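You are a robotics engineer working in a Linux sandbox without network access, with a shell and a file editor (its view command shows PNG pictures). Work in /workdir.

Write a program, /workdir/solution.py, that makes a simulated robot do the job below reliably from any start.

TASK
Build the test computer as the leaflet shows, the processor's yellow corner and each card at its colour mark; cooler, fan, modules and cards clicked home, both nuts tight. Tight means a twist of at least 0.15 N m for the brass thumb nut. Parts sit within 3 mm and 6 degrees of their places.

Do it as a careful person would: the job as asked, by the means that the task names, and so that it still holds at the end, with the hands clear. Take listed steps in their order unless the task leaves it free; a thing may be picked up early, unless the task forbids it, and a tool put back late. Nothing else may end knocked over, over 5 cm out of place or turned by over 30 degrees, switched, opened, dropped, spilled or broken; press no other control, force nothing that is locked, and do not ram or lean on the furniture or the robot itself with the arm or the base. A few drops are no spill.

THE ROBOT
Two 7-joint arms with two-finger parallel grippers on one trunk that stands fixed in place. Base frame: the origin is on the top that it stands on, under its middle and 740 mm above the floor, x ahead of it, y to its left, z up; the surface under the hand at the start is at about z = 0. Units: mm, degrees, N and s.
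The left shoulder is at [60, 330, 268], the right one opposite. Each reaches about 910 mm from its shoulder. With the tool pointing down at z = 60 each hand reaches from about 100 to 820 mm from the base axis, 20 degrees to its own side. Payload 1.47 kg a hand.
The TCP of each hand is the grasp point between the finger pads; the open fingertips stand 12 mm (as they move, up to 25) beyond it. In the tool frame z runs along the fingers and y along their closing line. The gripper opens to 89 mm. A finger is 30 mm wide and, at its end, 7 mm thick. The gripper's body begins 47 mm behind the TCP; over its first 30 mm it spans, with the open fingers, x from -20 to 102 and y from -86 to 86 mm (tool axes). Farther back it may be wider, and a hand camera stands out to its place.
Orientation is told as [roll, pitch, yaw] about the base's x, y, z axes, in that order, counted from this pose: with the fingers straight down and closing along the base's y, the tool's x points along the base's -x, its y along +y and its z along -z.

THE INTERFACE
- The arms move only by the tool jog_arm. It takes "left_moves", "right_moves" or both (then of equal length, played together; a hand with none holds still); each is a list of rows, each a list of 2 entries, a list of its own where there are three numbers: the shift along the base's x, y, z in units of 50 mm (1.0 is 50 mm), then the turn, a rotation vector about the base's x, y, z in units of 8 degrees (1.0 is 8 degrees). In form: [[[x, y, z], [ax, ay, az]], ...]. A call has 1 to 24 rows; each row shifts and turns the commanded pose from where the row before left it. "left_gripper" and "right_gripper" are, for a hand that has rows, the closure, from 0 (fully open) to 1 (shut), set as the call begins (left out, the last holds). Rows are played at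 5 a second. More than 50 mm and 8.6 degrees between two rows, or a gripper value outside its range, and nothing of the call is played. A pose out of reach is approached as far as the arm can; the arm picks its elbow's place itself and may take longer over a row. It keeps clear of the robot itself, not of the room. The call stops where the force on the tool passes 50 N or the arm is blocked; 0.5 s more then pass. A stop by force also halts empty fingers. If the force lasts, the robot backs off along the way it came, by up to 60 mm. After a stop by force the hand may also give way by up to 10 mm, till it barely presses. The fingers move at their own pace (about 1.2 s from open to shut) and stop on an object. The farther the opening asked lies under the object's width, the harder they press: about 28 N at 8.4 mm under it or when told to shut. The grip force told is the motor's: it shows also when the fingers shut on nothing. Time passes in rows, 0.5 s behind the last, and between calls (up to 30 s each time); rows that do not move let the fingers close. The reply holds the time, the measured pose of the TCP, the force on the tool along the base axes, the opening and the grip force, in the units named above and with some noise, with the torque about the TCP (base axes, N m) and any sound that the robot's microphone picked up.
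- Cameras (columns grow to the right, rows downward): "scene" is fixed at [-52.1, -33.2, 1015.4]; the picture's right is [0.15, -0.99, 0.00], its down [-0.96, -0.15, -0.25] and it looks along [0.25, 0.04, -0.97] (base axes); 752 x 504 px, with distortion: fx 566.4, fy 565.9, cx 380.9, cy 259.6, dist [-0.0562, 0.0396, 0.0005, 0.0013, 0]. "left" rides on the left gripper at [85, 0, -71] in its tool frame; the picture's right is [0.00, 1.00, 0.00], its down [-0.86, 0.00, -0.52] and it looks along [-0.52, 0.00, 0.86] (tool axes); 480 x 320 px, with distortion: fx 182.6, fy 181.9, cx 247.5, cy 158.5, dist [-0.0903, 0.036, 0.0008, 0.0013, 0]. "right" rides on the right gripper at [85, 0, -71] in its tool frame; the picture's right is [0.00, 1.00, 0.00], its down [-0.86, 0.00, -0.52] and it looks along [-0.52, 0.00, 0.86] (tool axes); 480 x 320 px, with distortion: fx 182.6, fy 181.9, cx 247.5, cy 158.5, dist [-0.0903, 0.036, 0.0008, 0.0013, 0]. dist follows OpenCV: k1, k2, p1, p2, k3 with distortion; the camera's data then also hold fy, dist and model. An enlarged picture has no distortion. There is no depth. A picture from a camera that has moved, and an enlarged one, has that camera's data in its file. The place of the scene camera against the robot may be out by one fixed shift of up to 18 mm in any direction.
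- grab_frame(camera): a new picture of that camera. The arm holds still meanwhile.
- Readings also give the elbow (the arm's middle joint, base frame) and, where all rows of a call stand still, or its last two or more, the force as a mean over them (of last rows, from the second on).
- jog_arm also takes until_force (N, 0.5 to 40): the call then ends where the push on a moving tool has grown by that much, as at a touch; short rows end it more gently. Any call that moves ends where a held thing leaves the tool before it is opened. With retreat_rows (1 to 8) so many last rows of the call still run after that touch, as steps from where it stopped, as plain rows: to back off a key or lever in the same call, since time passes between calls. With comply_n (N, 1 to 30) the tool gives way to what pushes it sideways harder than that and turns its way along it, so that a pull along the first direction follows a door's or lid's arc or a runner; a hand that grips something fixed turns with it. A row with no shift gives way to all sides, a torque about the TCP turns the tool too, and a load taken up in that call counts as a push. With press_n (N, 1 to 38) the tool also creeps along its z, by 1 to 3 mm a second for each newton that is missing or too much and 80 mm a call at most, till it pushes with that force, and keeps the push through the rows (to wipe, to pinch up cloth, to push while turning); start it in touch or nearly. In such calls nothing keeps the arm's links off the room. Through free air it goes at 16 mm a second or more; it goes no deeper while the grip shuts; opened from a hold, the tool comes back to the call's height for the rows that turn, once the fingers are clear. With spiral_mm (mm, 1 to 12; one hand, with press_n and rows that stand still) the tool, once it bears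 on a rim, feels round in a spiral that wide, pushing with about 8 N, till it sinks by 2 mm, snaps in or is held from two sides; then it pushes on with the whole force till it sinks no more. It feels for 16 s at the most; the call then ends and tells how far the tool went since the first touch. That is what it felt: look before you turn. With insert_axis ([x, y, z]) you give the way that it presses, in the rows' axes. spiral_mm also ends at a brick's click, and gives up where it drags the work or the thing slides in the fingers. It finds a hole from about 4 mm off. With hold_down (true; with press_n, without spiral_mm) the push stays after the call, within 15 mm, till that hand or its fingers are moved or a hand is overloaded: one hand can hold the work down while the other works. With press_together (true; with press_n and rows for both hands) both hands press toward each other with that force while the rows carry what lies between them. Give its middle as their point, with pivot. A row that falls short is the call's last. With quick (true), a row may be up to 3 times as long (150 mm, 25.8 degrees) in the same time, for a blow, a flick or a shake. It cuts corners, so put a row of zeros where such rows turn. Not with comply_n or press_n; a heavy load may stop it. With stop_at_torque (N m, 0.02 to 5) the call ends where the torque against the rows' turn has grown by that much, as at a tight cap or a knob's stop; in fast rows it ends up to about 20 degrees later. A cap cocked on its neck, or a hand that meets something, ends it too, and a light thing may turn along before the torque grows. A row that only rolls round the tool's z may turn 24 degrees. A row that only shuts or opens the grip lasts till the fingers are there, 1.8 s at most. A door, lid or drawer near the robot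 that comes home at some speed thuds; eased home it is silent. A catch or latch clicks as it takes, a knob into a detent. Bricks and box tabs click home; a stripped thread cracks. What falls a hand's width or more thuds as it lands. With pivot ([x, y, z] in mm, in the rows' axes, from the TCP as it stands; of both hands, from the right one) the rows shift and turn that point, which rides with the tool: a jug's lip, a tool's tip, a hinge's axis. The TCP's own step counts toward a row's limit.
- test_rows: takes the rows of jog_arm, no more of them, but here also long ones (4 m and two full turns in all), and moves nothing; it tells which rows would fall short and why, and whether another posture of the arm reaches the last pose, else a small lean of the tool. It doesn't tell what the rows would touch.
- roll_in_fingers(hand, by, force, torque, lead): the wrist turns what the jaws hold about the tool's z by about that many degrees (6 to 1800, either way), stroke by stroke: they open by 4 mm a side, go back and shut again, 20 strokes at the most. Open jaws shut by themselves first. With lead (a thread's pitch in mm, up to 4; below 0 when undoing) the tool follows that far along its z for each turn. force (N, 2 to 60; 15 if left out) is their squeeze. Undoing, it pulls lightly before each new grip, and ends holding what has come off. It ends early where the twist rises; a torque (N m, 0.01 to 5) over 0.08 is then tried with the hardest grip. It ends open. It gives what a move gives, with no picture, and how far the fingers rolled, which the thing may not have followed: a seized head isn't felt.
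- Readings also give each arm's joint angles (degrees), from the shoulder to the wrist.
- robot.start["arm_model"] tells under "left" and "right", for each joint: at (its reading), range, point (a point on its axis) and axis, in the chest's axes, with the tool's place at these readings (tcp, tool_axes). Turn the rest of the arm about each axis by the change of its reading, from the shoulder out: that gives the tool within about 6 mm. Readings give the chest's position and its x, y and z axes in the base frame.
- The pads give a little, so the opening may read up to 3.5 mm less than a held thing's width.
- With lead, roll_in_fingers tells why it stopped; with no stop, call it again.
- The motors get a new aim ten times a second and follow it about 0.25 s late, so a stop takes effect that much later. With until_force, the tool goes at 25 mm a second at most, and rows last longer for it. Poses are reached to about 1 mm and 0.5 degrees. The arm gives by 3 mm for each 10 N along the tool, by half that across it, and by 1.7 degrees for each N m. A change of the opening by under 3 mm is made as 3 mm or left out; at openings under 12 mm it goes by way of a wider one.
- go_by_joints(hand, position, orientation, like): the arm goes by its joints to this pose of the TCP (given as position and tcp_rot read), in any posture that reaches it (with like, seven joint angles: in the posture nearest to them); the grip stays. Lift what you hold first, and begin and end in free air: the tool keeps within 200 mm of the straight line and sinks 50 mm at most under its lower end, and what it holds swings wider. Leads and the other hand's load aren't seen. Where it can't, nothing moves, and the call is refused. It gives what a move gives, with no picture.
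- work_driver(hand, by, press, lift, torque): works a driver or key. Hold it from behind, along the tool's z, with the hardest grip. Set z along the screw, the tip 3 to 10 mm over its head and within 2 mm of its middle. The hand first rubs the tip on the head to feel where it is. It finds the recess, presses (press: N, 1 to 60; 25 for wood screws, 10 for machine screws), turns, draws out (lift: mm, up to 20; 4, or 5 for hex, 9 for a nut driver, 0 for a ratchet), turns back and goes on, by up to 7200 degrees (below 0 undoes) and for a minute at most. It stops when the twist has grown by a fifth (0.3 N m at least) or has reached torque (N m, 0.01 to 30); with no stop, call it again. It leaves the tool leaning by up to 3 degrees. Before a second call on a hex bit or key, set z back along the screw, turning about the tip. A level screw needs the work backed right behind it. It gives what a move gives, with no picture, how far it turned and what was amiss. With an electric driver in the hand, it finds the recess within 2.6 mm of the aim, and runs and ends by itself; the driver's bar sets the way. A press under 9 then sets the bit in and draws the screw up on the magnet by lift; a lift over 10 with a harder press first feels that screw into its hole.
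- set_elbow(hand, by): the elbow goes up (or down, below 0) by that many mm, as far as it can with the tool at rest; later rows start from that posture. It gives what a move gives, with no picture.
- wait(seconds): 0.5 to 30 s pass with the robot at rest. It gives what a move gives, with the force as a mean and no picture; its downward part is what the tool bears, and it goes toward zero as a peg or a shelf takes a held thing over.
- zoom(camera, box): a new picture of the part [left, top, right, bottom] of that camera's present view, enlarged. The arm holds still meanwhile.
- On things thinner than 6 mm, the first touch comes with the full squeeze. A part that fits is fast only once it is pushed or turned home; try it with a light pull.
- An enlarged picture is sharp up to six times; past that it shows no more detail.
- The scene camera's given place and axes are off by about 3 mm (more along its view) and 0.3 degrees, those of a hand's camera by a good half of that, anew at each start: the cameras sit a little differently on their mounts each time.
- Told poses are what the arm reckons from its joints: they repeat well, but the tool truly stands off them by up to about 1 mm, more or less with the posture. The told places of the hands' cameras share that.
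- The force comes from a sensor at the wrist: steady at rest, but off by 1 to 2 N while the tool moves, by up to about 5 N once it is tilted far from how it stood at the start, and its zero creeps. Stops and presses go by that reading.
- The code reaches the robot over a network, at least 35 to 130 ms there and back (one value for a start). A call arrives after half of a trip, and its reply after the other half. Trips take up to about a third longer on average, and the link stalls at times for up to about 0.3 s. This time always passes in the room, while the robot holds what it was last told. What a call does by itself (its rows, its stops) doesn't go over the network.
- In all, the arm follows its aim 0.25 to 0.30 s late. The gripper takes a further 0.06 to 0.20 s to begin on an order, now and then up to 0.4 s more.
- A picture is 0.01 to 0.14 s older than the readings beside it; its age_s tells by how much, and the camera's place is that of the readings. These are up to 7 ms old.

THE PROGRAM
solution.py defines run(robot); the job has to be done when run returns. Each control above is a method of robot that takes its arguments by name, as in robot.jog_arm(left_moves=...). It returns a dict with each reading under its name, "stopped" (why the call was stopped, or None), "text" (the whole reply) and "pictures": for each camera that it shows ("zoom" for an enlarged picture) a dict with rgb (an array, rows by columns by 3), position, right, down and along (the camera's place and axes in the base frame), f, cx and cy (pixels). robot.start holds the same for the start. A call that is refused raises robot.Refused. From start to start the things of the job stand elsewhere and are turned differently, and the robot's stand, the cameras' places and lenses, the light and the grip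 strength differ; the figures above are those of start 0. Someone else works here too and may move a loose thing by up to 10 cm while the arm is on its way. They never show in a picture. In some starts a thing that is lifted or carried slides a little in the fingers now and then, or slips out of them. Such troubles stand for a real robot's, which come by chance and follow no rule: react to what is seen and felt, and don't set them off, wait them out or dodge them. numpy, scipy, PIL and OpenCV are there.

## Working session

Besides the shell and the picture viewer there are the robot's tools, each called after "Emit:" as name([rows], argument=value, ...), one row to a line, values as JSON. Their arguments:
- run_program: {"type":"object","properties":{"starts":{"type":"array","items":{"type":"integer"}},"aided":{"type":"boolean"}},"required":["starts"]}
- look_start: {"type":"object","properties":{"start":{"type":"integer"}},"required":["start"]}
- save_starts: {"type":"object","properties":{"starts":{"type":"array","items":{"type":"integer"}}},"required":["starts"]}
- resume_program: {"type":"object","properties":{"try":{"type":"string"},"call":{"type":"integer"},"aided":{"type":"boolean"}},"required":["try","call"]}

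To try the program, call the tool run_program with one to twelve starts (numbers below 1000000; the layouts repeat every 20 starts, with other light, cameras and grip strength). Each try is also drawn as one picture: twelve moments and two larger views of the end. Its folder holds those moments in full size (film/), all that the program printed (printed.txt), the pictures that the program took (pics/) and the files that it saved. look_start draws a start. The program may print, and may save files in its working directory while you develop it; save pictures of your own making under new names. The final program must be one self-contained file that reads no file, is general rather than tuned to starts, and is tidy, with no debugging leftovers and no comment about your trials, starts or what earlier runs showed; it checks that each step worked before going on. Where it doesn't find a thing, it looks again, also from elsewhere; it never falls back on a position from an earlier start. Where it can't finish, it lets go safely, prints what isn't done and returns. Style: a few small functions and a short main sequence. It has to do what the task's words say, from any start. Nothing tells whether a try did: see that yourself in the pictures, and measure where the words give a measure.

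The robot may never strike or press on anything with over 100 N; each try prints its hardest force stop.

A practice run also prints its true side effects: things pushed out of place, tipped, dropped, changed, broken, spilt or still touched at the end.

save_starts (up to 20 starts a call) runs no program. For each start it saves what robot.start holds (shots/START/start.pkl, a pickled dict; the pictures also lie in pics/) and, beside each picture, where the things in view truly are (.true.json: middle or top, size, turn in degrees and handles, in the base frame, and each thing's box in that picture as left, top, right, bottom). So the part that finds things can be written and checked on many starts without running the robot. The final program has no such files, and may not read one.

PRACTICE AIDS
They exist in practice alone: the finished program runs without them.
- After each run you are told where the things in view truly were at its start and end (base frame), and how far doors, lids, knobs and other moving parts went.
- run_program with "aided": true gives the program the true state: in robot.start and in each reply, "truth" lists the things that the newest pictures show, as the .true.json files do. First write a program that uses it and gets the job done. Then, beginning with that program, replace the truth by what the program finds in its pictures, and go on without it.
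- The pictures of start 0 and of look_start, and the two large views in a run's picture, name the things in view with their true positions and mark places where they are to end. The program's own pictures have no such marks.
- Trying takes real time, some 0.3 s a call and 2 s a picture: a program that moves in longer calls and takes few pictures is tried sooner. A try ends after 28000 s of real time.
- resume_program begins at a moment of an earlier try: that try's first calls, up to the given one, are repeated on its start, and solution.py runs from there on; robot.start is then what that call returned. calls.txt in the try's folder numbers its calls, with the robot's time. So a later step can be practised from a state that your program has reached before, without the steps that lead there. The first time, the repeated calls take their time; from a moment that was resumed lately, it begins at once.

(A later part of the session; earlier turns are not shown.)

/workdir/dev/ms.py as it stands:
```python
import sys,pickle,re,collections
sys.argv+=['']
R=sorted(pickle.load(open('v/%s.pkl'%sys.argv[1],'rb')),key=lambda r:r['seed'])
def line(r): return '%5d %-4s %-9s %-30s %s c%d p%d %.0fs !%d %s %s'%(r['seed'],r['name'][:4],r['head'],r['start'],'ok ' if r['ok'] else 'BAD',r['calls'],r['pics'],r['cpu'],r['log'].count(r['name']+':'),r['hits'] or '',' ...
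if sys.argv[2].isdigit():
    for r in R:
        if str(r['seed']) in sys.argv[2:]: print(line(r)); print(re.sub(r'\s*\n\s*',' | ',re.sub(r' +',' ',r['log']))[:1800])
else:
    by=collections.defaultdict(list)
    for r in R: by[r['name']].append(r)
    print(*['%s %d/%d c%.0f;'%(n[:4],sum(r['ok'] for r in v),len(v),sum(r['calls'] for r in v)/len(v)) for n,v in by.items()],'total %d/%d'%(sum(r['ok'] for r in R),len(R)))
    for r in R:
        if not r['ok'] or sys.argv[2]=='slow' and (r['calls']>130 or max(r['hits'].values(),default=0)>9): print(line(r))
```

Emit:
run_program(starts=[140,142,144,141,145,150,151,159], aided=true)

```text
start 140: the program ran to its end; ended at 1797 s after 863 calls; force stops 0; side effects: none; picture: runs/050_start140/film.png
truly, at the start (base frame, mm): test computer chassis middle [233.0, 53.0, 59.0], turned 180.0 degrees; processor middle [225.0, -195.0, 22.0], turned -90.0 degrees; clamp bar middle [264.0, 233.0, 23.0], turned -8.0 degrees; processor cooler middle [152.0, -102.0, 23.0], turned 177.0 degrees; cooler fan middle [266.0, -109.0, 6.0], turned 81.0 degrees; regulator module middle [293.0, -320.0, 33.0], turned -90.0 degrees; memory module middle [170.0, -220.0, 28.0], turned -90.0 degrees; memory module middle [138.0, -220.0, 28.0], turned -90.0 degrees; video card middle [283.0, 368.0, 52.0], turned -98.0 degrees; sound card middle [277.0, 324.0, 52.0], turned -98.0 degrees; modem card middle [271.0, 279.0, 52.0], turned -98.0 degrees; brass thumb nut middle [262.0, -365.0, 10.0], turned 131.0 degrees; brass thumb nut middle [203.0, -327.0, 18.0], turned 90.0 degrees; computer leaflet middle [520.0, 29.0, 133.0], turned -90.0 degrees; chip holder middle [235.0, -255.0, 14.0], turned -90.0 degrees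; card holder middle [276.0, 302.0, 14.0], turned -98.0 degrees
truly, at the end (base frame, mm): test computer chassis middle [233.0, 53.0, 59.0], turned 179.0 degrees; processor middle [177.0, 28.0, 26.0], turned 180.0 degrees; clamp bar middle [280.0, -37.0, 102.0], turned 179.0 degrees; processor cooler middle [177.0, 28.0, 42.0], turned 179.0 degrees; cooler fan middle [177.0, 28.0, 65.0], turned 89.0 degrees; regulator module middle [115.0, 29.0, 39.0], turned 179.0 degrees; memory module middle [163.0, 115.0, 32.0], turned 179.0 degrees; memory module middle [164.0, 139.0, 32.0], turned 179.0 degrees; video card middle [322.0, 25.0, 59.0], turned 179.0 degrees; sound card middle [281.0, 25.0, 59.0], turned 179.0 degrees; modem card middle [240.0, 26.0, 59.0], turned 179.0 degrees; brass thumb nut middle [352.0, -39.0, 113.0], turned -165.0 degrees; brass thumb nut middle [208.0, -37.0, 113.0], turned 50.0 degrees
.2] g88.8/0  
  #853 1788s jog l  p[211.5, -12.6, 168.0] r[0.0, 0.2, 178.4] F[-0.3, -0.5, 0.1] g88.8/0  
  #856 1790s jog l  p[209.8, -62.7, 168.1] r[0.0, 0.2, 178.4] F[-0.3, 0.2, -0.1] g88.8/0  
  fit#175 CHASSIS 0.86 [ 0.2   0.07 -0.02 -0.   -0.   -0.02]
  fit#176 NUT 0.81 [-0.65  0.12 -1.1   0.22 -0.07  0.11]
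  * check [ 0.78  0.44 -1.09] 0.23 -89.89
  #861 1794s go_ r  p[345.3, -350.1, 500.1] r[-0.1, 0.2, -180.0] F[1.1, 0.4, -0.9] g88.3/0 [14, -27, -11, 96, -5, 111, 3] 
  #862 1795s go_ l  p[336.5, 70.6, 386.0] r[-4.1, 8.8, 174.9] F[-0.5, -0.3, -0.4] g88.8/0 [44, -22, 4, 114, -8, 84, 43] 
  #863 1797s go_ l  p[345.0, 350.5, 499.8] r[0.1, 0.0, -179.9] F[0.2, -0.7, -0.1] g88.8/0 [55, -35, -30, 95, -19, 115, 21] 
RESULT built real 1574 cpu 250 zoo 188/93 go_ 119/159 jog 552/782 wai 4/1                                                                                                                                                                                                                                                                                                                                                                                                                                                                                                                                                                                                                                                                                                                                                                                                                                                                                                                                                                                                                                                                                                                                                                                                                                                                                                                                                                                                                                                                                                                                                                                                                                                                                                                                                                     .

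start 142: the program ran to its end; ended at 1485 s after 712 calls; force stops 0; side effects: none; picture: runs/050_start142/film.png
truly, at the start (base frame, mm): test computer chassis middle [333.0, 66.0, 59.0], turned -179.0 degrees; processor middle [324.0, -219.0, 22.0], turned -91.0 degrees; clamp bar middle [347.0, 232.0, 23.0], turned -10.0 degrees; processor cooler middle [312.0, -102.0, 23.0], turned -22.0 degrees; cooler fan middle [323.0, -291.0, 20.0], turned -91.0 degrees; regulator module middle [390.0, -345.0, 33.0], turned -91.0 degrees; memory module middle [268.0, -243.0, 28.0], turned -91.0 degrees; memory module middle [236.0, -243.0, 28.0], turned -91.0 degrees; video card middle [371.0, 366.0, 52.0], turned -100.0 degrees; sound card middle [363.0, 322.0, 52.0], turned -100.0 degrees; modem card middle [355.0, 278.0, 52.0], turned -100.0 degrees; brass thumb nut middle [244.0, -350.0, 18.0], turned 89.0 degrees; brass thumb nut middle [300.0, -351.0, 18.0], turned 89.0 degrees; chip holder middle [333.0, -279.0, 14.0], turned -91.0 degrees; computer leaflet middle [629.0, -109.0, 133.0], turned -88.0 degrees; card holder middle [362.0, 300.0, 14.0], turned -100.0 degrees
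truly, at the end (base frame, mm): test computer chassis middle [332.0, 66.0, 59.0], turned -179.0 degrees; processor middle [276.0, 40.0, 26.0], turned -179.0 degrees; clamp bar middle [381.0, -23.0, 102.0], turned -178.0 degrees; processor cooler middle [276.0, 40.0, 42.0], turned -179.0 degrees; cooler fan middle [276.0, 40.0, 65.0], turned -179.0 degrees; regulator module middle [214.0, 38.0, 39.0], turned -179.0 degrees; memory module middle [260.0, 127.0, 32.0], turned -179.0 degrees; memory module middle [260.0, 151.0, 33.0], turned -179.0 degrees; video card middle [421.0, 41.0, 59.0], turned -179.0 degrees; sound card middle [381.0, 40.0, 59.0], turned -179.0 degrees; modem card middle [340.0, 39.0, 59.0], turned -179.0 degrees; brass thumb nut middle [454.0, -22.0, 113.0], turned 42.0 degrees; brass thumb nut middle [310.0, -25.0, 113.0], turned -149.0 degrees
.2, 0.2] g88.8/0  
  #702 1474s jog r  p[301.1, -49.0, 168.2] r[0.0, 0.1, -15.1] F[-0.1, 0.3, 0.4] g88.8/0  
  #705 1476s jog r  p[314.5, -0.4, 167.6] r[0.0, 0.1, -15.1] F[-0.4, 0.0, 0.3] g88.8/0  
  fit#142 CHASSIS 0.85 [-0.35 -0.03 -0.06 -0.    0.   -0.02]
  fit#143 NUT 0.73 [-0.21  0.06  0.08 -0.16 -0.06  0.03]
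  * check [-0.77 -0.88  0.1 ] 0.17 120.03
  #710 1481s go_ r  p[409.9, -150.7, 346.1] r[1.8, -1.8, -96.4] F[-0.3, 0.3, 0.3] g88.8/0 [23, -17, 4, 115, -1, 81, -56] 
  #711 1483s go_ r  p[345.4, -350.5, 500.1] r[0.1, 0.1, 179.8] F[-0.5, 0.4, 0.0] g88.8/0 [14, -27, -11, 96, -5, 111, 3] 
  #712 1484s go_ l  p[344.7, 349.8, 500.4] r[0.1, 0.1, -180.0] F[-0.4, -0.4, 0.6] g88.8/0 [54, -35, -30, 95, -19, 115, 21] 
RESULT built real 1384 cpu 187 zoo 151/84 go_ 95/110 jog 464/735 wai 2/1                                                                                                                                                                                                                                                                                                                                                                                                                                                                                                                                                                                                                                                                                                                                                                                                                                                                                                                                                                                                                                                                                                                                                                                                                                                                                                                                                                                                                                                                                                                                                                                                                                                                                                                                                                     .

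start 144: the program ran to its end; ended at 1724 s after 797 calls; force stops 0; side effects: none; picture: runs/050_start144/film.png
truly, at the start (base frame, mm): test computer chassis middle [232.0, 54.0, 59.0], turned -171.0 degrees; processor middle [319.0, -198.0, 22.0], turned -90.0 degrees; clamp bar middle [367.0, 224.0, 23.0], turned 2.0 degrees; processor cooler middle [400.0, -144.0, 28.0], turned -78.0 degrees; cooler fan middle [320.0, -270.0, 20.0], turned -90.0 degrees; regulator module middle [388.0, -323.0, 33.0], turned -90.0 degrees; memory module middle [264.0, -223.0, 28.0], turned -90.0 degrees; memory module middle [232.0, -223.0, 28.0], turned -90.0 degrees; video card middle [363.0, 361.0, 52.0], turned -88.0 degrees; sound card middle [365.0, 316.0, 52.0], turned -88.0 degrees; modem card middle [366.0, 271.0, 52.0], turned -88.0 degrees; brass thumb nut middle [206.0, -325.0, 11.0], turned -93.0 degrees; brass thumb nut middle [298.0, -330.0, 18.0], turned 90.0 degrees; computer leaflet middle [627.0, 48.0, 133.0], turned -88.0 degrees; chip holder middle [330.0, -258.0, 14.0], turned -90.0 degrees; card holder middle [368.0, 294.0, 14.0], turned -88.0 degrees
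truly, at the end (base frame, mm): test computer chassis middle [231.0, 52.0, 59.0], turned -171.0 degrees; processor middle [180.0, 19.0, 26.0], turned -171.0 degrees; clamp bar middle [294.0, -29.0, 102.0], turned -171.0 degrees; processor cooler middle [180.0, 19.0, 42.0], turned -171.0 degrees; cooler fan middle [180.0, 19.0, 65.0], turned -171.0 degrees; regulator module middle [118.0, 9.0, 39.0], turned -171.0 degrees; memory module middle [152.0, 102.0, 32.0], turned -171.0 degrees; memory module middle [148.0, 126.0, 32.0], turned -171.0 degrees; video card middle [323.0, 40.0, 59.0], turned -171.0 degrees; sound card middle [283.0, 33.0, 59.0], turned -171.0 degrees; modem card middle [243.0, 27.0, 59.0], turned -171.0 degrees; brass thumb nut middle [222.0, -41.0, 113.0], turned 18.0 degrees; brass thumb nut middle [364.0, -18.0, 113.0], turned 155.0 degrees
g88.8/0  
  #787 1715s jog l  p[221.1, -16.3, 167.9] r[-0.1, 0.0, -176.5] F[-0.5, -0.2, -0.3] g88.8/0  
  #790 1716s jog l  p[224.4, -66.7, 168.0] r[-0.1, 0.0, -176.5] F[-0.2, -0.1, 0.1] g88.8/0  
  fit#153 CHASSIS 0.82 [ 0.18 -0.07 -0.01 -0.   -0.   -0.03]
  fit#154 NUT 0.83 [ 0.15 -0.06 -0.1   0.19 -0.61  0.01]
  * check [-0.15  0.52 -0.1 ] 0.64 0.01
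  #795 1721s go_ r  p[344.6, -349.9, 500.1] r[-0.2, -0.1, 179.7] F[-0.1, -0.2, -0.1] g88.8/0 [14, -27, -11, 96, -5, 111, 3] 
  #796 1722s go_ l  p[345.8, 73.7, 385.5] r[-4.0, 9.0, 177.9] F[-0.3, 0.8, -0.3] g88.8/0 [43, -21, 3, 113, -8, 84, 45] 
  #797 1724s go_ l  p[345.0, 350.2, 500.2] r[0.4, 0.1, -179.9] F[-0.5, 0.2, -0.3] g88.8/0 [55, -36, -30, 95, -19, 115, 21] 
RESULT built real 1613 cpu 255 zoo 172/90 go_ 108/146 jog 513/767 wai 4/2                                                                                                                                                                                                                                                                                                                                                                                                                                                                                                                                                                                                                                                                                                                                                                                                                                                                                                                                                                                                                                                                                                                                                                                                                                                                                                                                                                                                                                                                                                                                                                                                                                                                                                                                                                     .

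start 141: the program ran to its end; ended at 1700 s after 756 calls; force stops 0; side effects: none; picture: runs/050_start141/film.png
truly, at the start (base frame, mm): test computer chassis middle [226.0, 115.0, 59.0], turned 2.0 degrees; processor middle [275.0, -145.0, 22.0], turned -90.0 degrees; clamp bar middle [241.0, 287.0, 23.0], turned -11.0 degrees; processor cooler middle [347.0, -160.0, 35.0], turned -90.0 degrees; cooler fan middle [266.0, -64.0, 6.0], turned -158.0 degrees; regulator module middle [343.0, -270.0, 33.0], turned -90.0 degrees; memory module middle [220.0, -170.0, 28.0], turned -90.0 degrees; memory module middle [188.0, -170.0, 28.0], turned -90.0 degrees; video card middle [267.0, 422.0, 52.0], turned -101.0 degrees; sound card middle [259.0, 377.0, 52.0], turned -101.0 degrees; modem card middle [250.0, 333.0, 52.0], turned -101.0 degrees; brass thumb nut middle [302.0, -312.0, 10.0], turned 16.0 degrees; brass thumb nut middle [253.0, -277.0, 18.0], turned 90.0 degrees; computer leaflet middle [566.0, 62.0, 133.0], turned -87.0 degrees; card holder middle [257.0, 355.0, 14.0], turned -101.0 degrees; chip holder middle [285.0, -205.0, 14.0], turned -90.0 degrees
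truly, at the end (base frame, mm): test computer chassis middle [224.0, 114.0, 59.0], turned 3.0 degrees; processor middle [279.0, 141.0, 26.0], turned 3.0 degrees; clamp bar middle [172.0, 202.0, 102.0], turned 3.0 degrees; processor cooler middle [279.0, 142.0, 42.0], turned 3.0 degrees; cooler fan middle [279.0, 142.0, 65.0], turned 3.0 degrees; regulator module middle [340.0, 145.0, 40.0], turned 3.0 degrees; memory module middle [297.0, 55.0, 32.0], turned -177.0 degrees; memory module middle [298.0, 31.0, 32.0], turned -177.0 degrees; video card middle [134.0, 137.0, 59.0], turned 3.0 degrees; sound card middle [174.0, 138.0, 60.0], turned 3.0 degrees; modem card middle [215.0, 141.0, 59.0], turned 3.0 degrees; brass thumb nut middle [244.0, 205.0, 113.0], turned -179.0 degrees; brass thumb nut middle [100.0, 199.0, 113.0], turned -171.0 degrees
 0.2, 1.0] g88.8/0  
  #746 1689s jog r  p[236.1, 181.4, 168.3] r[0.0, 0.1, -13.7] F[0.1, 0.6, 1.2] g88.8/0  
  #749 1691s jog r  p[248.5, 230.0, 168.0] r[-0.1, 0.1, -13.7] F[0.2, 0.4, 1.5] g88.8/0  
  fit#149 CHASSIS 0.80 [-1.17 -1.82  0.06 -0.    0.    0.23]
  fit#150 NUT 0.87 [-0.55 -0.5  -0.68 -0.   -0.01  0.03]
  * check [-0.21  0.03 -0.67] 0.01 150.03
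  #754 1697s go_ r  p[450.6, -56.4, 355.5] r[8.0, -11.7, -98.9] F[0.1, 0.4, 1.2] g88.8/0 [26, 3, 17, 93, -14, 88, -38] 
  #755 1699s go_ r  p[345.7, -349.0, 499.9] r[0.0, 0.1, 179.8] F[-0.1, 0.5, 1.3] g88.8/0 [14, -27, -11, 96, -5, 111, 3] 
  #756 1700s go_ l  p[345.3, 350.3, 500.1] r[0.0, 0.0, -179.9] F[0.5, -0.4, 0.5] g88.8/0 [54, -35, -30, 95, -18, 115, 21] 
RESULT built real 1586 cpu 259 zoo 159/80 go_ 111/146 jog 484/750 wai 2/1                                                                                                                                                                                                                                                                                                                                                                                                                                                                                                                                                                                                                                                                                                                                                                                                                                                                                                                                                                                                                                                                                                                                                                                                                                                                                                                                                                                                                                                                                                                                                                                                                                                                                                                                                                     .

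start 145: the program ran to its end; ended at 2053 s after 940 calls; force stops 0; side effects: none; picture: runs/050_start145/film.png
truly, at the start (base frame, mm): test computer chassis middle [292.0, 73.0, 59.0], turned -88.0 degrees; processor middle [275.0, -145.0, 22.0], turned -90.0 degrees; clamp bar middle [313.0, 280.0, 23.0], turned -1.0 degrees; processor cooler middle [347.0, -160.0, 35.0], turned -90.0 degrees; cooler fan middle [275.0, -217.0, 20.0], turned -90.0 degrees; regulator module middle [343.0, -270.0, 33.0], turned -90.0 degrees; memory module middle [220.0, -170.0, 28.0], turned -90.0 degrees; memory module middle [188.0, -170.0, 28.0], turned -90.0 degrees; video card middle [315.0, 416.0, 52.0], turned -91.0 degrees; sound card middle [314.0, 371.0, 52.0], turned -91.0 degrees; modem card middle [314.0, 326.0, 52.0], turned -91.0 degrees; brass thumb nut middle [253.0, -277.0, 18.0], turned 90.0 degrees; computer leaflet middle [572.0, 146.0, 133.0], turned -90.0 degrees; chip holder middle [285.0, -205.0, 14.0], turned -90.0 degrees; card holder middle [317.0, 350.0, 14.0], turned -91.0 degrees
truly, at the end (base frame, mm): test computer chassis middle [292.0, 72.0, 59.0], turned -89.0 degrees; processor middle [319.0, 17.0, 26.0], turned -89.0 degrees; clamp bar middle [380.0, 123.0, 102.0], turned -89.0 degrees; processor cooler middle [318.0, 17.0, 42.0], turned -89.0 degrees; cooler fan middle [318.0, 17.0, 65.0], turned -89.0 degrees; regulator module middle [320.0, -45.0, 39.0], turned -89.0 degrees; memory module middle [232.0, 0.0, 33.0], turned -89.0 degrees; memory module middle [208.0, 0.0, 32.0], turned -89.0 degrees; video card middle [317.0, 162.0, 59.0], turned -89.0 degrees; sound card middle [318.0, 121.0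, 59.0], turned -89.0 degrees; modem card middle [319.0, 81.0, 59.0], turned -89.0 degrees; brass thumb nut middle [383.0, 51.0, 113.0], turned -170.0 degrees; brass thumb nut middle [380.0, 195.0, 113.0], turned 56.0 degrees
.1] g88.9/0  
  #930 2044s jog r  p[358.4, 54.6, 168.5] r[-0.2, 0.0, -95.2] F[-0.5, 0.8, -0.4] g88.9/0  
  #933 2045s jog r  p[408.3, 50.5, 168.4] r[-0.2, 0.0, -95.2] F[-0.4, 0.5, -0.2] g88.9/0  
  fit#174 CHASSIS 0.83 [-0.08  0.11 -0.06 -0.   -0.    0.  ]
  fit#175 NUT 0.86 [ 0.02  0.2  -0.24  0.53  0.47  0.01]
  * check [ 0.72 -0.04 -0.22] 0.71 0.01
  #938 2050s go_ r  p[464.7, -155.0, 355.6] r[6.5, -2.0, -138.5] F[-0.5, 0.7, -0.3] g88.9/0 [19, -7, 8, 104, -6, 83, -14] 
  #939 2051s go_ r  p[344.6, -350.1, 500.1] r[-0.1, 0.5, 180.0] F[-0.5, 0.3, -0.4] g88.9/0 [15, -28, -11, 96, -5, 111, 3] 
  #940 2053s go_ l  p[344.8, 350.2, 500.4] r[0.1, -0.1, 179.9] F[0.1, 1.0, -0.2] g88.9/0 [55, -35, -30, 95, -19, 116, 21] 
RESULT built real 1898 cpu 398 zoo 215/108 go_ 163/199 jog 554/828 wai 8/3                                                                                                                                                                                                                                                                                                                                                                                                                                                                                                                                                                                                                                                                                                                                                                                                                                                                                                                                                                                                                                                                                                                                                                                                                                                                                                                                                                                                                                 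                                                                                                                                                                                                                                                                                                                                    .

start 150: the program ran to its end; ended at 2110 s after 1000 calls; force stops 0; side effects: none; picture: runs/050_start150/film.png
truly, at the start (base frame, mm): test computer chassis middle [301.0, 25.0, 59.0], turned 167.0 degrees; processor middle [331.0, -190.0, 22.0], turned -94.0 degrees; clamp bar middle [354.0, 239.0, 23.0], turned -14.0 degrees; processor cooler middle [401.0, -211.0, 35.0], turned -94.0 degrees; cooler fan middle [325.0, -262.0, 20.0], turned -94.0 degrees; regulator module middle [389.0, -320.0, 33.0], turned -94.0 degrees; memory module middle [274.0, -211.0, 28.0], turned -94.0 degrees; memory module middle [242.0, -208.0, 28.0], turned -94.0 degrees; video card middle [386.0, 372.0, 52.0], turned -104.0 degrees; sound card middle [376.0, 329.0, 52.0], turned -104.0 degrees; modem card middle [365.0, 285.0, 52.0], turned -104.0 degrees; brass thumb nut middle [251.0, -372.0, 8.0], turned 72.0 degrees; brass thumb nut middle [187.0, -291.0, 8.0], turned 47.0 degrees; chip holder middle [336.0, -251.0, 14.0], turned -94.0 degrees; computer leaflet middle [617.0, 22.0, 133.0], turned -93.0 degrees; card holder middle [373.0, 307.0, 14.0], turned -104.0 degrees
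truly, at the end (base frame, mm): test computer chassis middle [301.0, 25.0, 59.0], turned 167.0 degrees; processor middle [241.0, 13.0, 26.0], turned 167.0 degrees; clamp bar middle [327.0, -74.0, 102.0], turned 167.0 degrees; processor cooler middle [241.0, 13.0, 42.0], turned 167.0 degrees; cooler fan middle [241.0, 13.0, 65.0], turned 167.0 degrees; regulator module middle [180.0, 27.0, 40.0], turned 167.0 degrees; memory module middle [247.0, 101.0, 32.0], turned 167.0 degrees; memory module middle [253.0, 125.0, 32.0], turned 167.0 degrees; video card middle [381.0, -21.0, 59.0], turned 167.0 degrees; sound card middle [342.0, -12.0, 59.0], turned 167.0 degrees; modem card middle [302.0, -3.0, 59.0], turned 167.0 degrees; brass thumb nut middle [397.0, -91.0, 113.0], turned 78.0 degrees; brass thumb nut middle [257.0, -58.0, 113.0], turned 129.0 degrees
 -0.4] g88.8/0  
  #990 2102s jog l  p[266.3, -34.9, 168.0] r[0.1, 0.0, 164.1] F[0.5, 0.3, -0.4] g88.8/0  
  #993 2103s jog l  p[252.5, -82.7, 167.8] r[0.1, 0.0, 164.1] F[0.8, 0.2, -0.3] g88.8/0  
  fit#167 CHASSIS 0.83 [ 0.09 -0.04 -0.03 -0.    0.   -0.01]
  fit#168 NUT 0.78 [ 0.28 -0.01  0.32  0.   -0.63  0.12]
  * check [ 0.33 -0.26  0.33] 0.63 -29.88
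  #998 2107s go_ r  p[345.4, -349.8, 500.0] r[0.2, -0.2, -179.9] F[0.1, 1.1, 0.1] g88.8/0 [14, -27, -11, 96, -5, 111, 3] 
  #999 2109s go_ l  p[365.6, 75.5, 387.3] r[-7.1, 8.5, 168.9] F[0.3, 0.2, -0.2] g88.8/0 [46, -18, 0, 110, -11, 85, 36] 
  #1000 2110s go_ l  p[344.8, 350.9, 500.3] r[-0.1, -0.1, 179.9] F[0.5, 0.4, -0.6] g88.8/0 [55, -35, -30, 94, -19, 116, 21] 
RESULT built real 1821 cpu 319 zoo 219/94 go_ 176/212 jog 597/825 wai 8/3                                                                                                                                                                                                                                                                                                                                                                                                                                                                                                                                                                                                                                                                                                                                                                                                                                                                                                                                                                                                                                                                                                                                                                                                                                                                                                                                                                                                                                                                                                                                                                                                                                                                                                                                                                     .

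start 151: the program ran to its end; ended at 1512 s after 726 calls; force stops 0; side effects: none; picture: runs/050_start151/film.png
truly, at the start (base frame, mm): test computer chassis middle [343.0, 6.0, 59.0], turned -95.0 degrees; processor middle [325.0, -195.0, 22.0], turned -90.0 degrees; clamp bar middle [330.0, 242.0, 23.0], turned 13.0 degrees; processor cooler middle [397.0, -210.0, 35.0], turned -90.0 degrees; cooler fan middle [325.0, -267.0, 20.0], turned -90.0 degrees; regulator module middle [393.0, -320.0, 33.0], turned -90.0 degrees; memory module middle [270.0, -220.0, 28.0], turned -90.0 degrees; memory module middle [238.0, -220.0, 28.0], turned -90.0 degrees; video card middle [300.0, 376.0, 52.0], turned -77.0 degrees; sound card middle [310.0, 332.0, 52.0], turned -77.0 degrees; modem card middle [320.0, 288.0, 52.0], turned -77.0 degrees; brass thumb nut middle [254.0, -364.0, 11.0], turned 179.0 degrees; brass thumb nut middle [303.0, -327.0, 18.0], turned 90.0 degrees; chip holder middle [335.0, -255.0, 14.0], turned -90.0 degrees; computer leaflet middle [618.0, 2.0, 133.0], turned -85.0 degrees; card holder middle [317.0, 311.0, 14.0], turned -77.0 degrees
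truly, at the end (base frame, mm): test computer chassis middle [341.0, 8.0, 59.0], turned -94.0 degrees; processor middle [362.0, -50.0, 26.0], turned -95.0 degrees; clamp bar middle [436.0, 48.0, 102.0], turned -94.0 degrees; processor cooler middle [362.0, -50.0, 42.0], turned -94.0 degrees; cooler fan middle [362.0, -50.0, 65.0], turned -94.0 degrees; regulator module middle [357.0, -111.0, 39.0], turned -94.0 degrees; memory module middle [274.0, -57.0, 33.0], turned -94.0 degrees; memory module middle [250.0, -56.0, 33.0], turned -94.0 degrees; video card middle [375.0, 95.0, 59.0], turned -94.0 degrees; sound card middle [372.0, 54.0, 59.0], turned -94.0 degrees; modem card middle [369.0, 14.0, 59.0], turned -94.0 degrees; brass thumb nut middle [430.0, -23.0, 113.0], turned -121.0 degrees; brass thumb nut middle [441.0, 121.0, 113.0], turned -85.0 degrees
0.2] g88.9/0  
  #716 1502s jog l  p[405.3, -15.2, 168.1] r[0.0, 0.3, -106.6] F[-1.4, 0.1, 0.0] g88.9/0  
  #719 1504s jog l  p[453.2, -30.1, 168.1] r[0.0, 0.3, -106.6] F[-1.6, 0.4, 0.4] g88.9/0  
  fit#132 CHASSIS 0.76 [-1.69  1.68  0.1   0.01  0.01  0.3 ]
  fit#133 NUT 0.78 [ 0.2   0.29 -0.21  0.46  0.14 -0.08]
  * check [-0.37  0.15 -0.21] 0.48 -0.08
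  #724 1508s go_ r  p[345.0, -349.8, 499.9] r[0.3, 0.2, -179.9] F[0.7, 0.0, 0.4] g88.9/0 [15, -27, -11, 96, -6, 111, 3] 
  #725 1510s go_ l  p[440.2, 125.0, 398.8] r[-0.6, 9.3, -145.3] F[-1.4, 0.0, -0.2] g88.9/0 [43, -10, -8, 101, -10, 87, 70] 
  #726 1512s go_ l  p[344.5, 350.2, 499.7] r[0.1, 0.1, 180.0] F[-2.0, -0.1, 0.1] g88.9/0 [55, -35, -30, 95, -19, 115, 21] 
RESULT built real 1247 cpu 128 zoo 148/67 go_ 102/123 jog 474/736 wai 2/1                                                                                                                                                                                                                                                                                                                                                                                                                                                                                                                                                                                                                                                                                                                                                                                                                                                                                                                                                                                                                                                                                                                                                                                                                                                                                                                                                                                                                                                                                                                                                                                                                                                                                                                                                                     .

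start 159: the program ran to its end; ended at 1479 s after 722 calls; force stops 0; side effects: none; picture: runs/050_start159/film.png
truly, at the start (base frame, mm): test computer chassis middle [303.0, 21.0, 59.0], turned -162.0 degrees; processor middle [331.0, -202.0, 22.0], turned -86.0 degrees; clamp bar middle [327.0, 240.0, 23.0], turned 3.0 degrees; processor cooler middle [404.0, -212.0, 35.0], turned -86.0 degrees; cooler fan middle [336.0, -274.0, 20.0], turned -86.0 degrees; regulator module middle [407.0, -322.0, 33.0], turned -86.0 degrees; memory module middle [277.0, -231.0, 28.0], turned -86.0 degrees; memory module middle [246.0, -233.0, 28.0], turned -86.0 degrees; video card middle [320.0, 376.0, 52.0], turned -87.0 degrees; sound card middle [323.0, 332.0, 52.0], turned -87.0 degrees; modem card middle [325.0, 287.0, 52.0], turned -87.0 degrees; brass thumb nut middle [262.0, -339.0, 18.0], turned 94.0 degrees; brass thumb nut middle [393.0, -368.0, 11.0], turned -179.0 degrees; chip holder middle [345.0, -261.0, 14.0], turned -86.0 degrees; computer leaflet middle [609.0, 6.0, 133.0], turned -87.0 degrees
truly, at the end (base frame, mm): test computer chassis middle [303.0, 21.0, 59.0], turned -162.0 degrees; clamp bar middle [377.0, -50.0, 102.0], turned -162.0 degrees; processor cooler middle [257.0, -20.0, 42.0], turned -162.0 degrees; cooler fan middle [257.0, -20.0, 65.0], turned -162.0 degrees; regulator module middle [198.0, -40.0, 40.0], turned -162.0 degrees; memory module middle [217.0, 58.0, 32.0], turned -162.0 degrees; memory module middle [209.0, 81.0, 33.0], turned 18.0 degrees; video card middle [395.0, 23.0, 59.0], turned -162.0 degrees; sound card middle [357.0, 11.0, 59.0], turned -162.0 degrees; modem card middle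 [318.0, -2.0, 59.0], turned -162.0 degrees; brass thumb nut middle [308.0, -72.0, 113.0], turned -97.0 degrees; brass thumb nut middle [445.0, -28.0, 113.0], turned -16.0 degrees
] g88.8/0  
  #712 1470s jog l  p[307.6, -47.2, 168.2] r[0.3, -0.1, -173.0] F[-0.3, 0.1, 0.1] g88.8/0  
  #715 1472s jog l  p[312.9, -96.7, 168.1] r[0.2, -0.2, -173.0] F[-0.3, 0.3, 0.1] g88.8/0  
  fit#137 CHASSIS 0.87 [ 0.   -0.13 -0.03 -0.    0.   -0.04]
  fit#138 NUT 0.76 [ 0.44  0.09 -0.04 -0.08 -0.08 -0.08]
  * check [ 0.04 -0.17 -0.03] 0.11 119.92
  #720 1476s go_ r  p[344.6, -350.0, 499.6] r[-0.2, 0.0, 179.9] F[-0.4, -0.3, -0.2] g88.8/0 [14, -27, -11, 96, -5, 111, 3] 
  #721 1478s go_ l  p[395.1, 81.7, 392.3] r[-5.8, 9.9, -178.4] F[-0.2, 0.1, 0.1] g88.8/0 [46, -14, -2, 106, -12, 85, 46] 
  #722 1479s go_ l  p[344.8, 350.7, 500.4] r[0.2, 0.2, 179.9] F[-0.4, 0.4, -0.1] g88.8/0 [55, -36, -30, 95, -19, 115, 21] 
RESULT built real 1287 cpu 137 zoo 149/70 go_ 98/119 jog 473/743 wai 2/1                                                                                                                                                                                                                                                                                                                                                                                                                                                                                                                                                                                                                                                                                                                                                                                                                                                                                                                                                                                                                                                                                                                                                                                                                                                                                                                                                                                                                                                                               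                                                                                                                                                                                                                                                                                      .
```

```bash
cd /workdir && cp solution.py v/sol_050.py && python3 dev/sum.py 050 bad 1300; python3 dev/sum.py 050 '[12] ' 420; grep -c pop runs/050*/printed.txt; python3 dev/ms.py m13 slow
```

```text
##### 050_start140 1 cooler#72: {rec#54 COOLER 0.38 x2 [155 -101 23] tilt 1} pick left tilt 0.0 tool tilt 0.0 mid [-0 0 11.5] Cr82 Cr75 [g52.1] seat 29.8 180.0 Cs70 Cr77 Cs82 Cr76 touch 5.4 pressed [1.4 1.3 -2.0] felt [1.3 1.5 -2.3] press 0 [2 1.3 5.0] seat 30.1 0.0 Cs74 Cr58 Cr79(#63 -1,-0,-6,-0,-2,0) Cs90 Cr70 Cr72 Cr72 touch 7.3 pressed [-1.6 0.7 -1.6] felt [-1.8 0.4 -2.2] press 0 [-2.2 0.6 -1.1] lay [399.9 -399.7 43.4] tool tilt 30.0 part tilt 29.0 margin 24.1 
   !! cooler: it did not go in
      Cs86 Cr77(#69 -5,0,-2,-0,-0,0) Cr62 Fn73 Rr80 My79 My87 Cd84 Cd72 Cd73 Br70 Nt98 Nt78 {rec#81 COOLER 0.48 x1 [402 -391 25] tilt 0} surveyed s169 [] {rec#82 COOLER 0.37 x2 [401 -391 23] tilt 0} pick right tilt 0.0 tool tilt 0.0 mid [-0 0 11.5] Cr81 Cr79 [g52.1] seat 30.1 0.0 Cs70 Cr71 Cr72 Cr71 Cs95 Cr70 Cr69 Cr70 touch 1.6 press 1 [-0.0 -0.1 -0.1]
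RESULT built real 1574 cpu 250 zoo 188/93 go_ 119/159 jog 552/782 wai 4/1
##### 050_start141 10 nut#427: {rec#123 NUT 0.88 x2 [257 -276 18] tilt 2} pick left tilt 0.0 tool tilt 0.1 mid [0.9 -0 20.3] Nt92 Nt84 [g23.5] lay [401.2 -40 27.9] tool tilt 0.0 part tilt 0.1 margin 35.0 {rec#126 NUT 0.82 x2 [401 -41 8] tilt 1} pick right tilt 0.0 tool tilt 0.0 mid [-0 -0 18.6] Nt88 Nt80 [g23.2] seat 1.0 60.0 Cs91 Nt65 Nt69 Nt71 Sd86 Cs81 Nt86 <#495 the right tool went since the first touch: [-0.6, -0.4, -1.2]> touch 5.2 sank to [-1.1 -0.5 -3.8] pull [0.4 4 -7.5] <#501 right hand out of reach, approached as far as the arm can: row 11 (row 11: the arm would meet the other arm; short by 0.0 mm and 6.0 degrees)> T.. [g22.8] T-17 Cs94 Nt82 check [0.5 -0.2 0.0] 0.5 60.0
11 nut#591: {rec#138 NUT 0.89 x2 [301 -313 11] tilt 45} pick right tilt 44.5 tool tilt 4.7 mid [-6.1 0 18.0] Nt96 Nt75 [g23.5] lay [400 -31.2 30.5] tool tilt 45.0 part tilt 2.7 margin 23.5 {rec#141 NUT 0.90 x2 [400 -39 8] tilt 2} pick right tilt 0.0 tool tilt 0.0 mid [-0 0 18.6] Nt90 Nt87 [g22.8] seat 35.0 150.0 Cs86 Nt79 Sd75 Cs84 Nt82 <#661 the right tool went since the first touch: [-2.6, -1.9, -1.9]> touch 5.1 sank to [2.3 -2.1 -3.3] pull [1.5 2.6 -5.1] T.. [g22.8] T-12 Cs80 Nt87 check [-0.2 0.0 -0.6] 0.0 150.0
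RESULT built real 1586 cpu 259 zoo 159/80 go_ 111/146 jog 484/750 wai 2/1
##### 050_start142 11 nut#576: {rec#133 NUT 0.87 x2 [300 -349 16] tilt 1} pick right tilt 0.0 tool tilt 0.0 mid [-0 -0 18.6] Nt90 Nt77 [g23.2] seat 35.0 120.0 Cs82 Nt72 Nt78 Sd73 Cs67 Nt81 <#615 the right tool went since the first touch: [0.0, 0.1, -1.5]> touch 5.8 sank to [-0.0 0.3 -4.1] pull [3 -0.3 -3.3] T.. [g22.8] T-13 Cs85 Nt73 check [-0.7 -0.8 0.1] 0.1 120.0
RESULT built real 1384 cpu 187 zoo 151/84 go_ 95/110 jog 464/735 wai 2/1
##### 050_start144 8 card#367: pick left tilt 2.1 tool tilt 0.0 mid [-6.1 -6.7 40.3] Cd74 Cd75 [g1.7] <#382 stopped in row 6 (left hand): the held thing left the tool> 
   !! card: it slipped out
      Cs91 Cr96 Cr97 Br70 Nt90 Nt65 {rec#112 CARD 0.59 x1 [367 273 46] tilt 1} surveyed s399 [] {rec#113 CARD 0.50 x2 [368 273 52] tilt 1} pick left tilt 0.0 tool tilt 0.0 mid [-6.1 -6.7 40.3] Cd77 Cd80 [g1.7] Fs90 Cd76 tilt 0.6 seat 35.0 0.0 Cs86 Cs86 touch 5.0 press 1 [-1.7 -0.7 0.8]
10 nut#484: {rec#128 NUT 0.87 x2 [300 -329 17] tilt 2} pick right tilt 0.0 tool tilt 0.0 mid [-0 -0 18.6] Nt90 Nt89 [g22.7] seat 35.0 0.0 Cs95 Nt83 Sd70 Cs81 Nt73 Nt73 Nt73 <#526 the right tool went since the first touch: [-1.4, -2.0, -1.3]> touch 5.3 sank to [1.5 -1.6 -3.8] pull [3.4 3.2 -5.5] T.. [g22.7] T-17 Cs98 Nt86 check [0.7 -0.1 -0.4] 0.3 0.0
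RESULT built real 1613 cpu 255 zoo 172/90 go_ 108/146 jog 513/767 wai 4/2
##### 050_start145 10 nut#422: {rec#109 NUT 0.85 x2 [256 -275 16] tilt 2} pick left tilt 0.0 tool tilt 0.0 mid [-0 0 18.6] Nt85 Nt88 [g22.6] <#447 stopped in row 5 (left hand): the held thing left the tool> 
   !! nut: the left hand met something
      Cs80 Cr90 Cr78 Nt59 {rec#116 NUT 0.00 x1 [270 -293 19] tilt 101} {rec#117 NUT 0.67 x1 [259 -310 20] tilt 96} surveyed s461 [] {rec#118 NUT 0.82 x2 [255 -309 13] tilt 90} pick right tilt 89.9 tool tilt 30.0 mid [14.6 0 19.1] Nt85 Nt71 [g23.8] lay [360 -356.2 27.9] tool tilt 60.0 part tilt 0.1 margin 22.5 {rec#121 NUT 0.73 x2 [359 -380 8] tilt 4} pick right tilt 0.0 tool tilt 0.0 mid [-0 0 18.6] Nt95 Nt84 [g23.8] seat 35.0 0.0 Cs90 Nt80 Sd69 Cs83 Nt82 <#537 the right tool went since the first touch: [1.2, -0.3, -1.7]> touch 6.1 sank to [-0.6 1.3 -4.3] pull [1.6 2.5 -5.1] T.. [g22.6] T-13 Cs79 Nt82 check [0.4 0.5 0.3] 0.3 0.0
11 nut#629: {rec#131 NUT 0.89 x2 [167 -311 11] tilt 90} pick left tilt 90.4 tool tilt 10.7 mid [13.4 0 23.7] Nt71 Nt74 [g21.1] lay [360 -351.1 27.9] tool tilt 60.0 part tilt 31.1 margin 18.1 {rec#134 NUT 0.89 x2 [363 -379 11] tilt 43} pick right tilt 42.8 tool tilt 1.2 mid [7.2 0 16.8] Nt99 Nt73 [g23.0] <#687 stopped in row 6 (right hand): the held thing left the tool> 
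   !! nut: it slipped out
      Cs78 Cr94 Cr77 {rec#140 NUT 0.78 x1 [362 -379 19] tilt 90} surveyed s701 [] {rec#141 NUT 0.70 x2 [361 -380 13] tilt 90} pick right tilt 89.6 tool tilt 7.1 mid [4.8 -0 16.1] Nt84 Nt81 [g22.6] lay [440 42.8 31.5] tool tilt 75.0 part tilt 7.5 margin 16.4 {rec#144 NUT 0.17 x2 [461 38 53] tilt 78} pick left tilt 77.9 tool tilt 18.1 mid [-11.0 -0 16.7] Nt49(#145 -5,-0,-0,0,-0,-0) Nt25(#146 0,0,-0,0,-0,-0) 
   !! nut: it is not where it was
      Cs76 Cr91 Cr78 {rec#150 NUT 0.06 x1 [461 53 8] tilt 175} {rec#151 NUT 0.00 x1 [521 167 22] tilt 117} {rec#152 NUT 0.00 x1 [507 25 22] tilt 132} {rec#153 NUT 0.01 x1 [496 161 21] tilt 83} {rec#154 NUT 0.01 x1 [503 304 24] tilt 110} {rec#155 NUT 0.06 x1 [495 160 20] tilt 60} {rec#156 NUT 0.00 x1 [386 -179 13] tilt 99} {rec#157 NUT 0.00 x1 [195 -307 19] tilt 73} {rec#158 NUT 0.00 x1 [488 318 21] tilt 60} {rec#159 NUT 0.00 x1 [470 -579 21] tilt 100} s
RESULT built real 1898 cpu 398 zoo 215/108 go_ 163/199 jog 554/828 wai 8/3
##### 050_start150 10 nut#418: {rec#108 NUT 0.88 x2 [250 -371 6] tilt 180} pick right tilt 179.5 tool tilt 64.4 mid [-15 -0 13.1] Nt75 Nt83 [g20.4] <#443 stopped in row 6 (right hand): the held thing left the tool> 
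   !! nut: it slipped out
      Cs92 Cr97 Cr96 Nt78 {rec#115 NUT 0.79 x1 [262 -362 19] tilt 171} surveyed s459 [] {rec#116 NUT 0.86 x2 [258 -362 7] tilt 179} pick right tilt 179.4 tool tilt 64.2 mid [-16.0 0 10.8] Nt85 Nt79 [g22.3] lay [156.5 -149.5 31.2] tool tilt 30.0 part tilt 86.2 margin 17.8 {rec#119 NUT 0.61 x2 [156 -149 8] tilt 3} pick left tilt 0.0 tool tilt 0.0 mid [-0 0 18.6] Nt94 Nt85 [g23.2] seat 35.0 150.0 Cs89 Nt75 Sd71 Cs70 Nt79 touch 6.0 sank to [-0.3 0.4 -5.9] pull [2 -2.8 -5.6] T.. [g22.8] T-20 Cs86 Nt84 check [-0.1 -0.4 0.2] 0.4 149.8
11 nut#618: {rec#129 NUT 0.70 x2 [188 -290 9] tilt 180} pick left tilt 179.7 tool tilt 62.2 mid [-15.3 -0 13.3] Nt83 Nt85 [g22.8] lay [150.2 -157.7 31.2] tool tilt 30.0 part tilt 87.6 margin 13.3 {rec#132 NUT 0.87 x2 [124 -131 8] tilt 180} pick left tilt 179.5 tool tilt 63.4 mid [-15.6 0 13.9] Nt78 Nt80 [g12.8] 
   !! nut: the fingers missed it
      Cs94 Cr99 Cr97 {rec#138 NUT 0.82 x1 [129 -137 15] tilt 179} surveyed s688 [] {rec#139 NUT 0.84 x2 [125 -134 7] tilt 180} pick right tilt 179.8 tool tilt 59.3 mid [-14.9 -0 14.8] Nt82 Nt84 [g23.2] lay [157.1 -149.8 31.2] tool tilt 30.0 part tilt 90.4 margin 17.9 {rec#142 NUT 0.89 x2 [158 -154 10] tilt 44} pick left tilt 44.0 tool tilt 2.2 mid [15.0 -0 16.5] Nt97 Nt73 [g23.2] lay [162.1 -140 31.0] tool tilt 40.0 part tilt 1.8 margin 24.0 {rec#145 NUT 0.79 x2 [157 -137 14] tilt 90} pick right tilt 89.5 tool tilt 27.7 mid [16.0 0 15.2] Nt90 Nt76 [g23.2] lay [158.8 -150.8 27.9] tool tilt 60.0 part tilt 2.0 margin 17.9 {rec#148 NUT 0.12 x2 [164 -142 35] tilt 90} pick right tilt 90.2 tool tilt 63.2 mid [-9.6 -0 14.9] Nt53(#149 -6,-4,0,0,0,0) Nt38(#150 1,-0,-0,0,0,0) 
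   !! nut: it is not where it was
      Cs93 Cr98 Cr96 {rec#154 NUT 0.77 x1 [158 -148 18] tilt 90} surveyed s811 [] {rec#155 NUT 0.85 x2 [155 -146 12] tilt 89} push left [25 43
RESULT built real 1821 cpu 319 zoo 219/94 go_ 176/212 jog 597/825 wai 8/3
##### 050_start151 RESULT built real 1247 cpu 128 zoo 148/67 go_ 102/123 jog 474/736 wai 2/1
##### 050_start159 RESULT built real 1287 cpu 137 zoo 149/70 go_ 98/119 jog 473/743 wai 2/1
##### 050_start140 1 cooler#72: {rec#54 COOLER 0.38 x2 [155 -101 23] tilt 1} pick left tilt 0.0 tool tilt 0.0 mid [-0 0 11.5] Cr82 Cr75 [g52.1] seat 29.8 180.0 Cs70 Cr77 Cs82 Cr76 touch 5.4 pressed [1.4 1.3 -2.0] felt [1.3 1.5 -2.3] press 0 [2 1.3 5.0] seat 30.1 0.0 Cs74 Cr58 Cr79(#63 -1,-0,-6,-0,-2,0) Cs90 Cr70 Cr72 Cr72 touch 7.3 pressed [-1.6 0.7 -1.6] felt [-1.8 0.4 -2.2] press 0 [-2.2 0.6 -1.1] lay [399.9 -399.7 43.4] tool tilt 30
2 fan#212: {rec#93 FAN 0.59 x2 [267 -110 6] tilt 1} pick left tilt 0.0 tool tilt 0.0 mid [-0 0 18.3] Fn91 Fn82 [g50.0] seat 35.0 0.0 Cs80 Fn86 Cs97 Fn74 Fn75 Fn75 touch 6.7 pressed [0.6 0.1 -5.9] felt [-2.0 1.2 -0.4] press 1 [-1.9 1.9 1.2]
RESULT built real 1574 cpu 250 zoo 188/93 go_ 119/159 jog 552/782 wai 4/1
##### 050_start141 1 cooler#69: pick right tilt 0.0 tool tilt 0.0 mid [-0 0 11.5] Cr80 Cr77 [g52.0] seat 35.0 0.0 Cs74 Cr74 Cr74 Cr74 Cs80 Cr73 Cr73 Cr73 touch 1.8 press 1 [-0.3 0.6 -0.3]
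2 fan#108: {rec#64 FAN 0.66 x2 [266 -65 6] tilt 1} pick left tilt 0.0 tool tilt 0.0 mid [-0 0 18.3] Fn96 Fn86 [g50.0] seat 35.0 0.0 Cs82 Fn86 Cs97 Fn88 touch 5.6 pressed [-0.6 -0.3 0.8] felt [-0.6 -0.2 0.8] press 1 [-0.6 -0.2 0.8]
RESULT built real 1586 cpu 259 zoo 159/80 go_ 111/146 jog 484/750 wai 2/1
##### 050_start142 1 cooler#76: {rec#58 COOLER 0.37 x2 [311 -103 23] tilt 0} pick right tilt 0.0 tool tilt 20.0 mid [2.2 0 16.3] Cr81 Cr82 [g52.0] seat 35.0 0.0 Cs62 Cr64 Cr71 Cr71 Cs82 Cr72 Cr72 Cr73 touch 5.7 pressed [-0.3 0.6 -1.7] felt [-0.0 1.0 -1.9] press 1 [-0.9 0.9 -0.7]
2 fan#125: pick right tilt 0.0 tool tilt 0.0 mid [-0 0 18.3] Fn90(#69 -5,2,-0,-0,-0,-1) Fn84 [g50.0] seat 35.0 0.0 Cs63 Fn58 Fn83 Cs76 Fn79 touch 6.9 pressed [1.1 -0.8 -6.2] felt [0.1 0.2 -0.7] press 1 [-0.4 0.7 0.5]
RESULT built real 1384 cpu 187 zoo 151/84 go_ 95/110 jog 464/735 wai 2/1
##### 050_start144 1 cooler#67: {rec#52 COOLER 0.40 x2 [400 -144 28] tilt 13} pick right tilt 13.1 tool tilt 13.1 mid [-0 0 11.5] Cr76 Cr78 [g52.4] seat 29.6 0.0 Cs87 Cr71 Cr72 Cr72 Cs93 Cr77 touch 1.4 press 1 [-0.6 0.5 0.2]
2 fan#110: pick right tilt 0.0 tool tilt 0.0 mid [-0 0 18.3] Fn96 Fn64 [g50.1] seat 35.0 0.0 Cs79 Fn82 Cs94 Fn81 touch 6.2 pressed [-0.8 0.2 -0.1] felt [-1.0 0.5 -0.3] press 1 [-0.7 0.2 0.9]
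RESULT built real 1613 cpu 255 zoo 172/90 go_ 108/146 jog 513/767 wai 4/2
##### 050_start145 1 cooler#65: pick right tilt 0.0 tool tilt 0.0 mid [-0 0 11.5] Cr84 Cr81 [g51.9] seat 35.0 0.0 Cs84 Cr78 Cs96 Cr79 touch 1.7 press 1 [-0.6 -0.0 -0.2]
2 fan#105: pick right tilt 0.0 tool tilt 10.0 mid [-0.3 0 20.6] Fn80 Fn76 [g49.9] seat 35.0 0.0 Cs84 Fn73 Fn76 Fn76 Cs94 Fn81 touch 7.0 pressed [-0.4 -0.5 -6.6] felt [-1.1 0.7 -0.5] press 1 [-0.7 0.7 0.5]
RESULT built real 1898 cpu 398 zoo 215/108 go_ 163/199 jog 554/828 wai 8/3
##### 050_start150 1 cooler#63: pick right tilt 0.0 tool tilt 0.0 mid [-0 0 11.5] Cr83 Cr82 [g52.0] seat 30.8 0.0 Cs87 Cr74 Cr74 Cr74 Cs96 Cr79 touch 6.1 pressed [0.2 0.0 -1.6] felt [0.3 0.6 -1.5] press 1 [0.3 0.4 -0.4]
2 fan#104: pick right tilt 0.0 tool tilt 0.0 mid [-0 0 18.3] Fn94 Fn88 [g49.9] seat 35.0 0.0 Cs83 Fn85 Cs94 Fn88 touch 3.8 press 1 [-0.5 0.0 0.9]
RESULT built real 1821 cpu 319 zoo 219/94 go_ 176/212 jog 597/825 wai 8/3
##### 050_start151 1 cooler#63: pick right tilt 0.0 tool tilt 0.0 mid [-0 0 11.5] Cr85 Cr79 [g51.9] seat 33.1 0.0 Cs86 Cr77 Cs95 Cr76 touch 1.7 press 1 [-0.1 -0.6 -0.4]
2 fan#102: pick right tilt 0.0 tool tilt 0.0 mid [-0 0 18.3] Fn96 Fn83 [g49.9] seat 35.0 0.0 Cs83 Fn89 Cs96 Fn85 touch 6.1 pressed [-0.5 -0.1 -0.4] felt [-0.9 -0.5 -0.6] press 1 [-0.8 -0.2 0.5]
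RESULT built real 1247 cpu 128 zoo 148/67 go_ 102/123 jog 474/736 wai 2/1
##### 050_start159 1 cooler#66: pick right tilt 0.0 tool tilt 0.0 mid [-0 0 11.5] Cr84 Cr84 [g52.1] seat 29.2 0.0 Cs64 Cr63 Cr63 Cr63 Cs86 Cr68 Cr68 Cr68 touch 1.8 press 1 [-0.1 -0.1 -0.4]
2 fan#102: pick right tilt 0.0 tool tilt 0.0 mid [-0 0 18.3] Fn96(#62 0,5,0,-0,-0,0) Fn83 [g50.0] seat 35.0 0.0 Cs66 Fn84 Cs93 Fn80 touch 6.9 pressed [0.9 -0.1 -6.0] felt [-1.1 -0.3 -0.4] press 1 [-1.4 -0.1 0.8]
RESULT built real 1287 cpu 137 zoo 149/70 go_ 98/119 jog 473/743 wai 2/1
runs/050_start140/printed.txt:0
runs/050_start141/printed.txt:0
runs/050_start142/printed.txt:0
runs/050_start144/printed.txt:0
runs/050_start145/printed.txt:0
runs/050_start150/printed.txt:0
runs/050_start151/printed.txt:0
runs/050_start159/printed.txt:0
proc 7/7 c25; cool 7/7 c45; fan 7/7 c29; regu 7/7 c46; memo 7/7 c71; card 5/7 c241; clam 7/7 c18; nut 13/13 c41; total 60/62
 1005 cool L8 way    chip(-86,69,33) t157           ok  c204 p136 127s !5 {'chassis': 4, 'leaflet': 3} 
 2006 fan  L3 way    chip(-100,-38,16) t23          ok  c97 p70 196s !2 {'chassis': 11, 'chip holder': 9, 'memory module': 34} 
 4001 memo L19 lift  chip(-33,-71,18) t107          ok  c146 p62 62s !2 {'chip holder': 8} 
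 4003 memo L2 lift   chip(-34,-64,18) t90           ok  c32 p22 6s !0 {'chip holder': 19, 'memory module': 5} 
 4004 memo L15 lift  chip(-32,-80,17) t90           ok  c127 p60 102s !1 {'chip holder': 9, 'memory module': 12} 
 6000 card L15 seat  chassis(-86,18,31) t90         ok  c200 p139 45s !14 {'chassis': 3} 
 6002 card L11 lift  card(-56,4,52) t21             BAD c574 p269 239s !8 {'card': 56, 'card holder': 36} table(140,100,8) t90 TimeoutError: late
 6003 card L6 lift   card(-65,1,24) t92             ok  c151 p67 57s !1 {'card holder': 3, 'card': 2} 
 6004 card L18 lift  card(-47,-1,47) t39            BAD c667 p372 238s !13 {'card holder': 6, 'card': 62} card(-43,9,40) t32 TimeoutError: late
```

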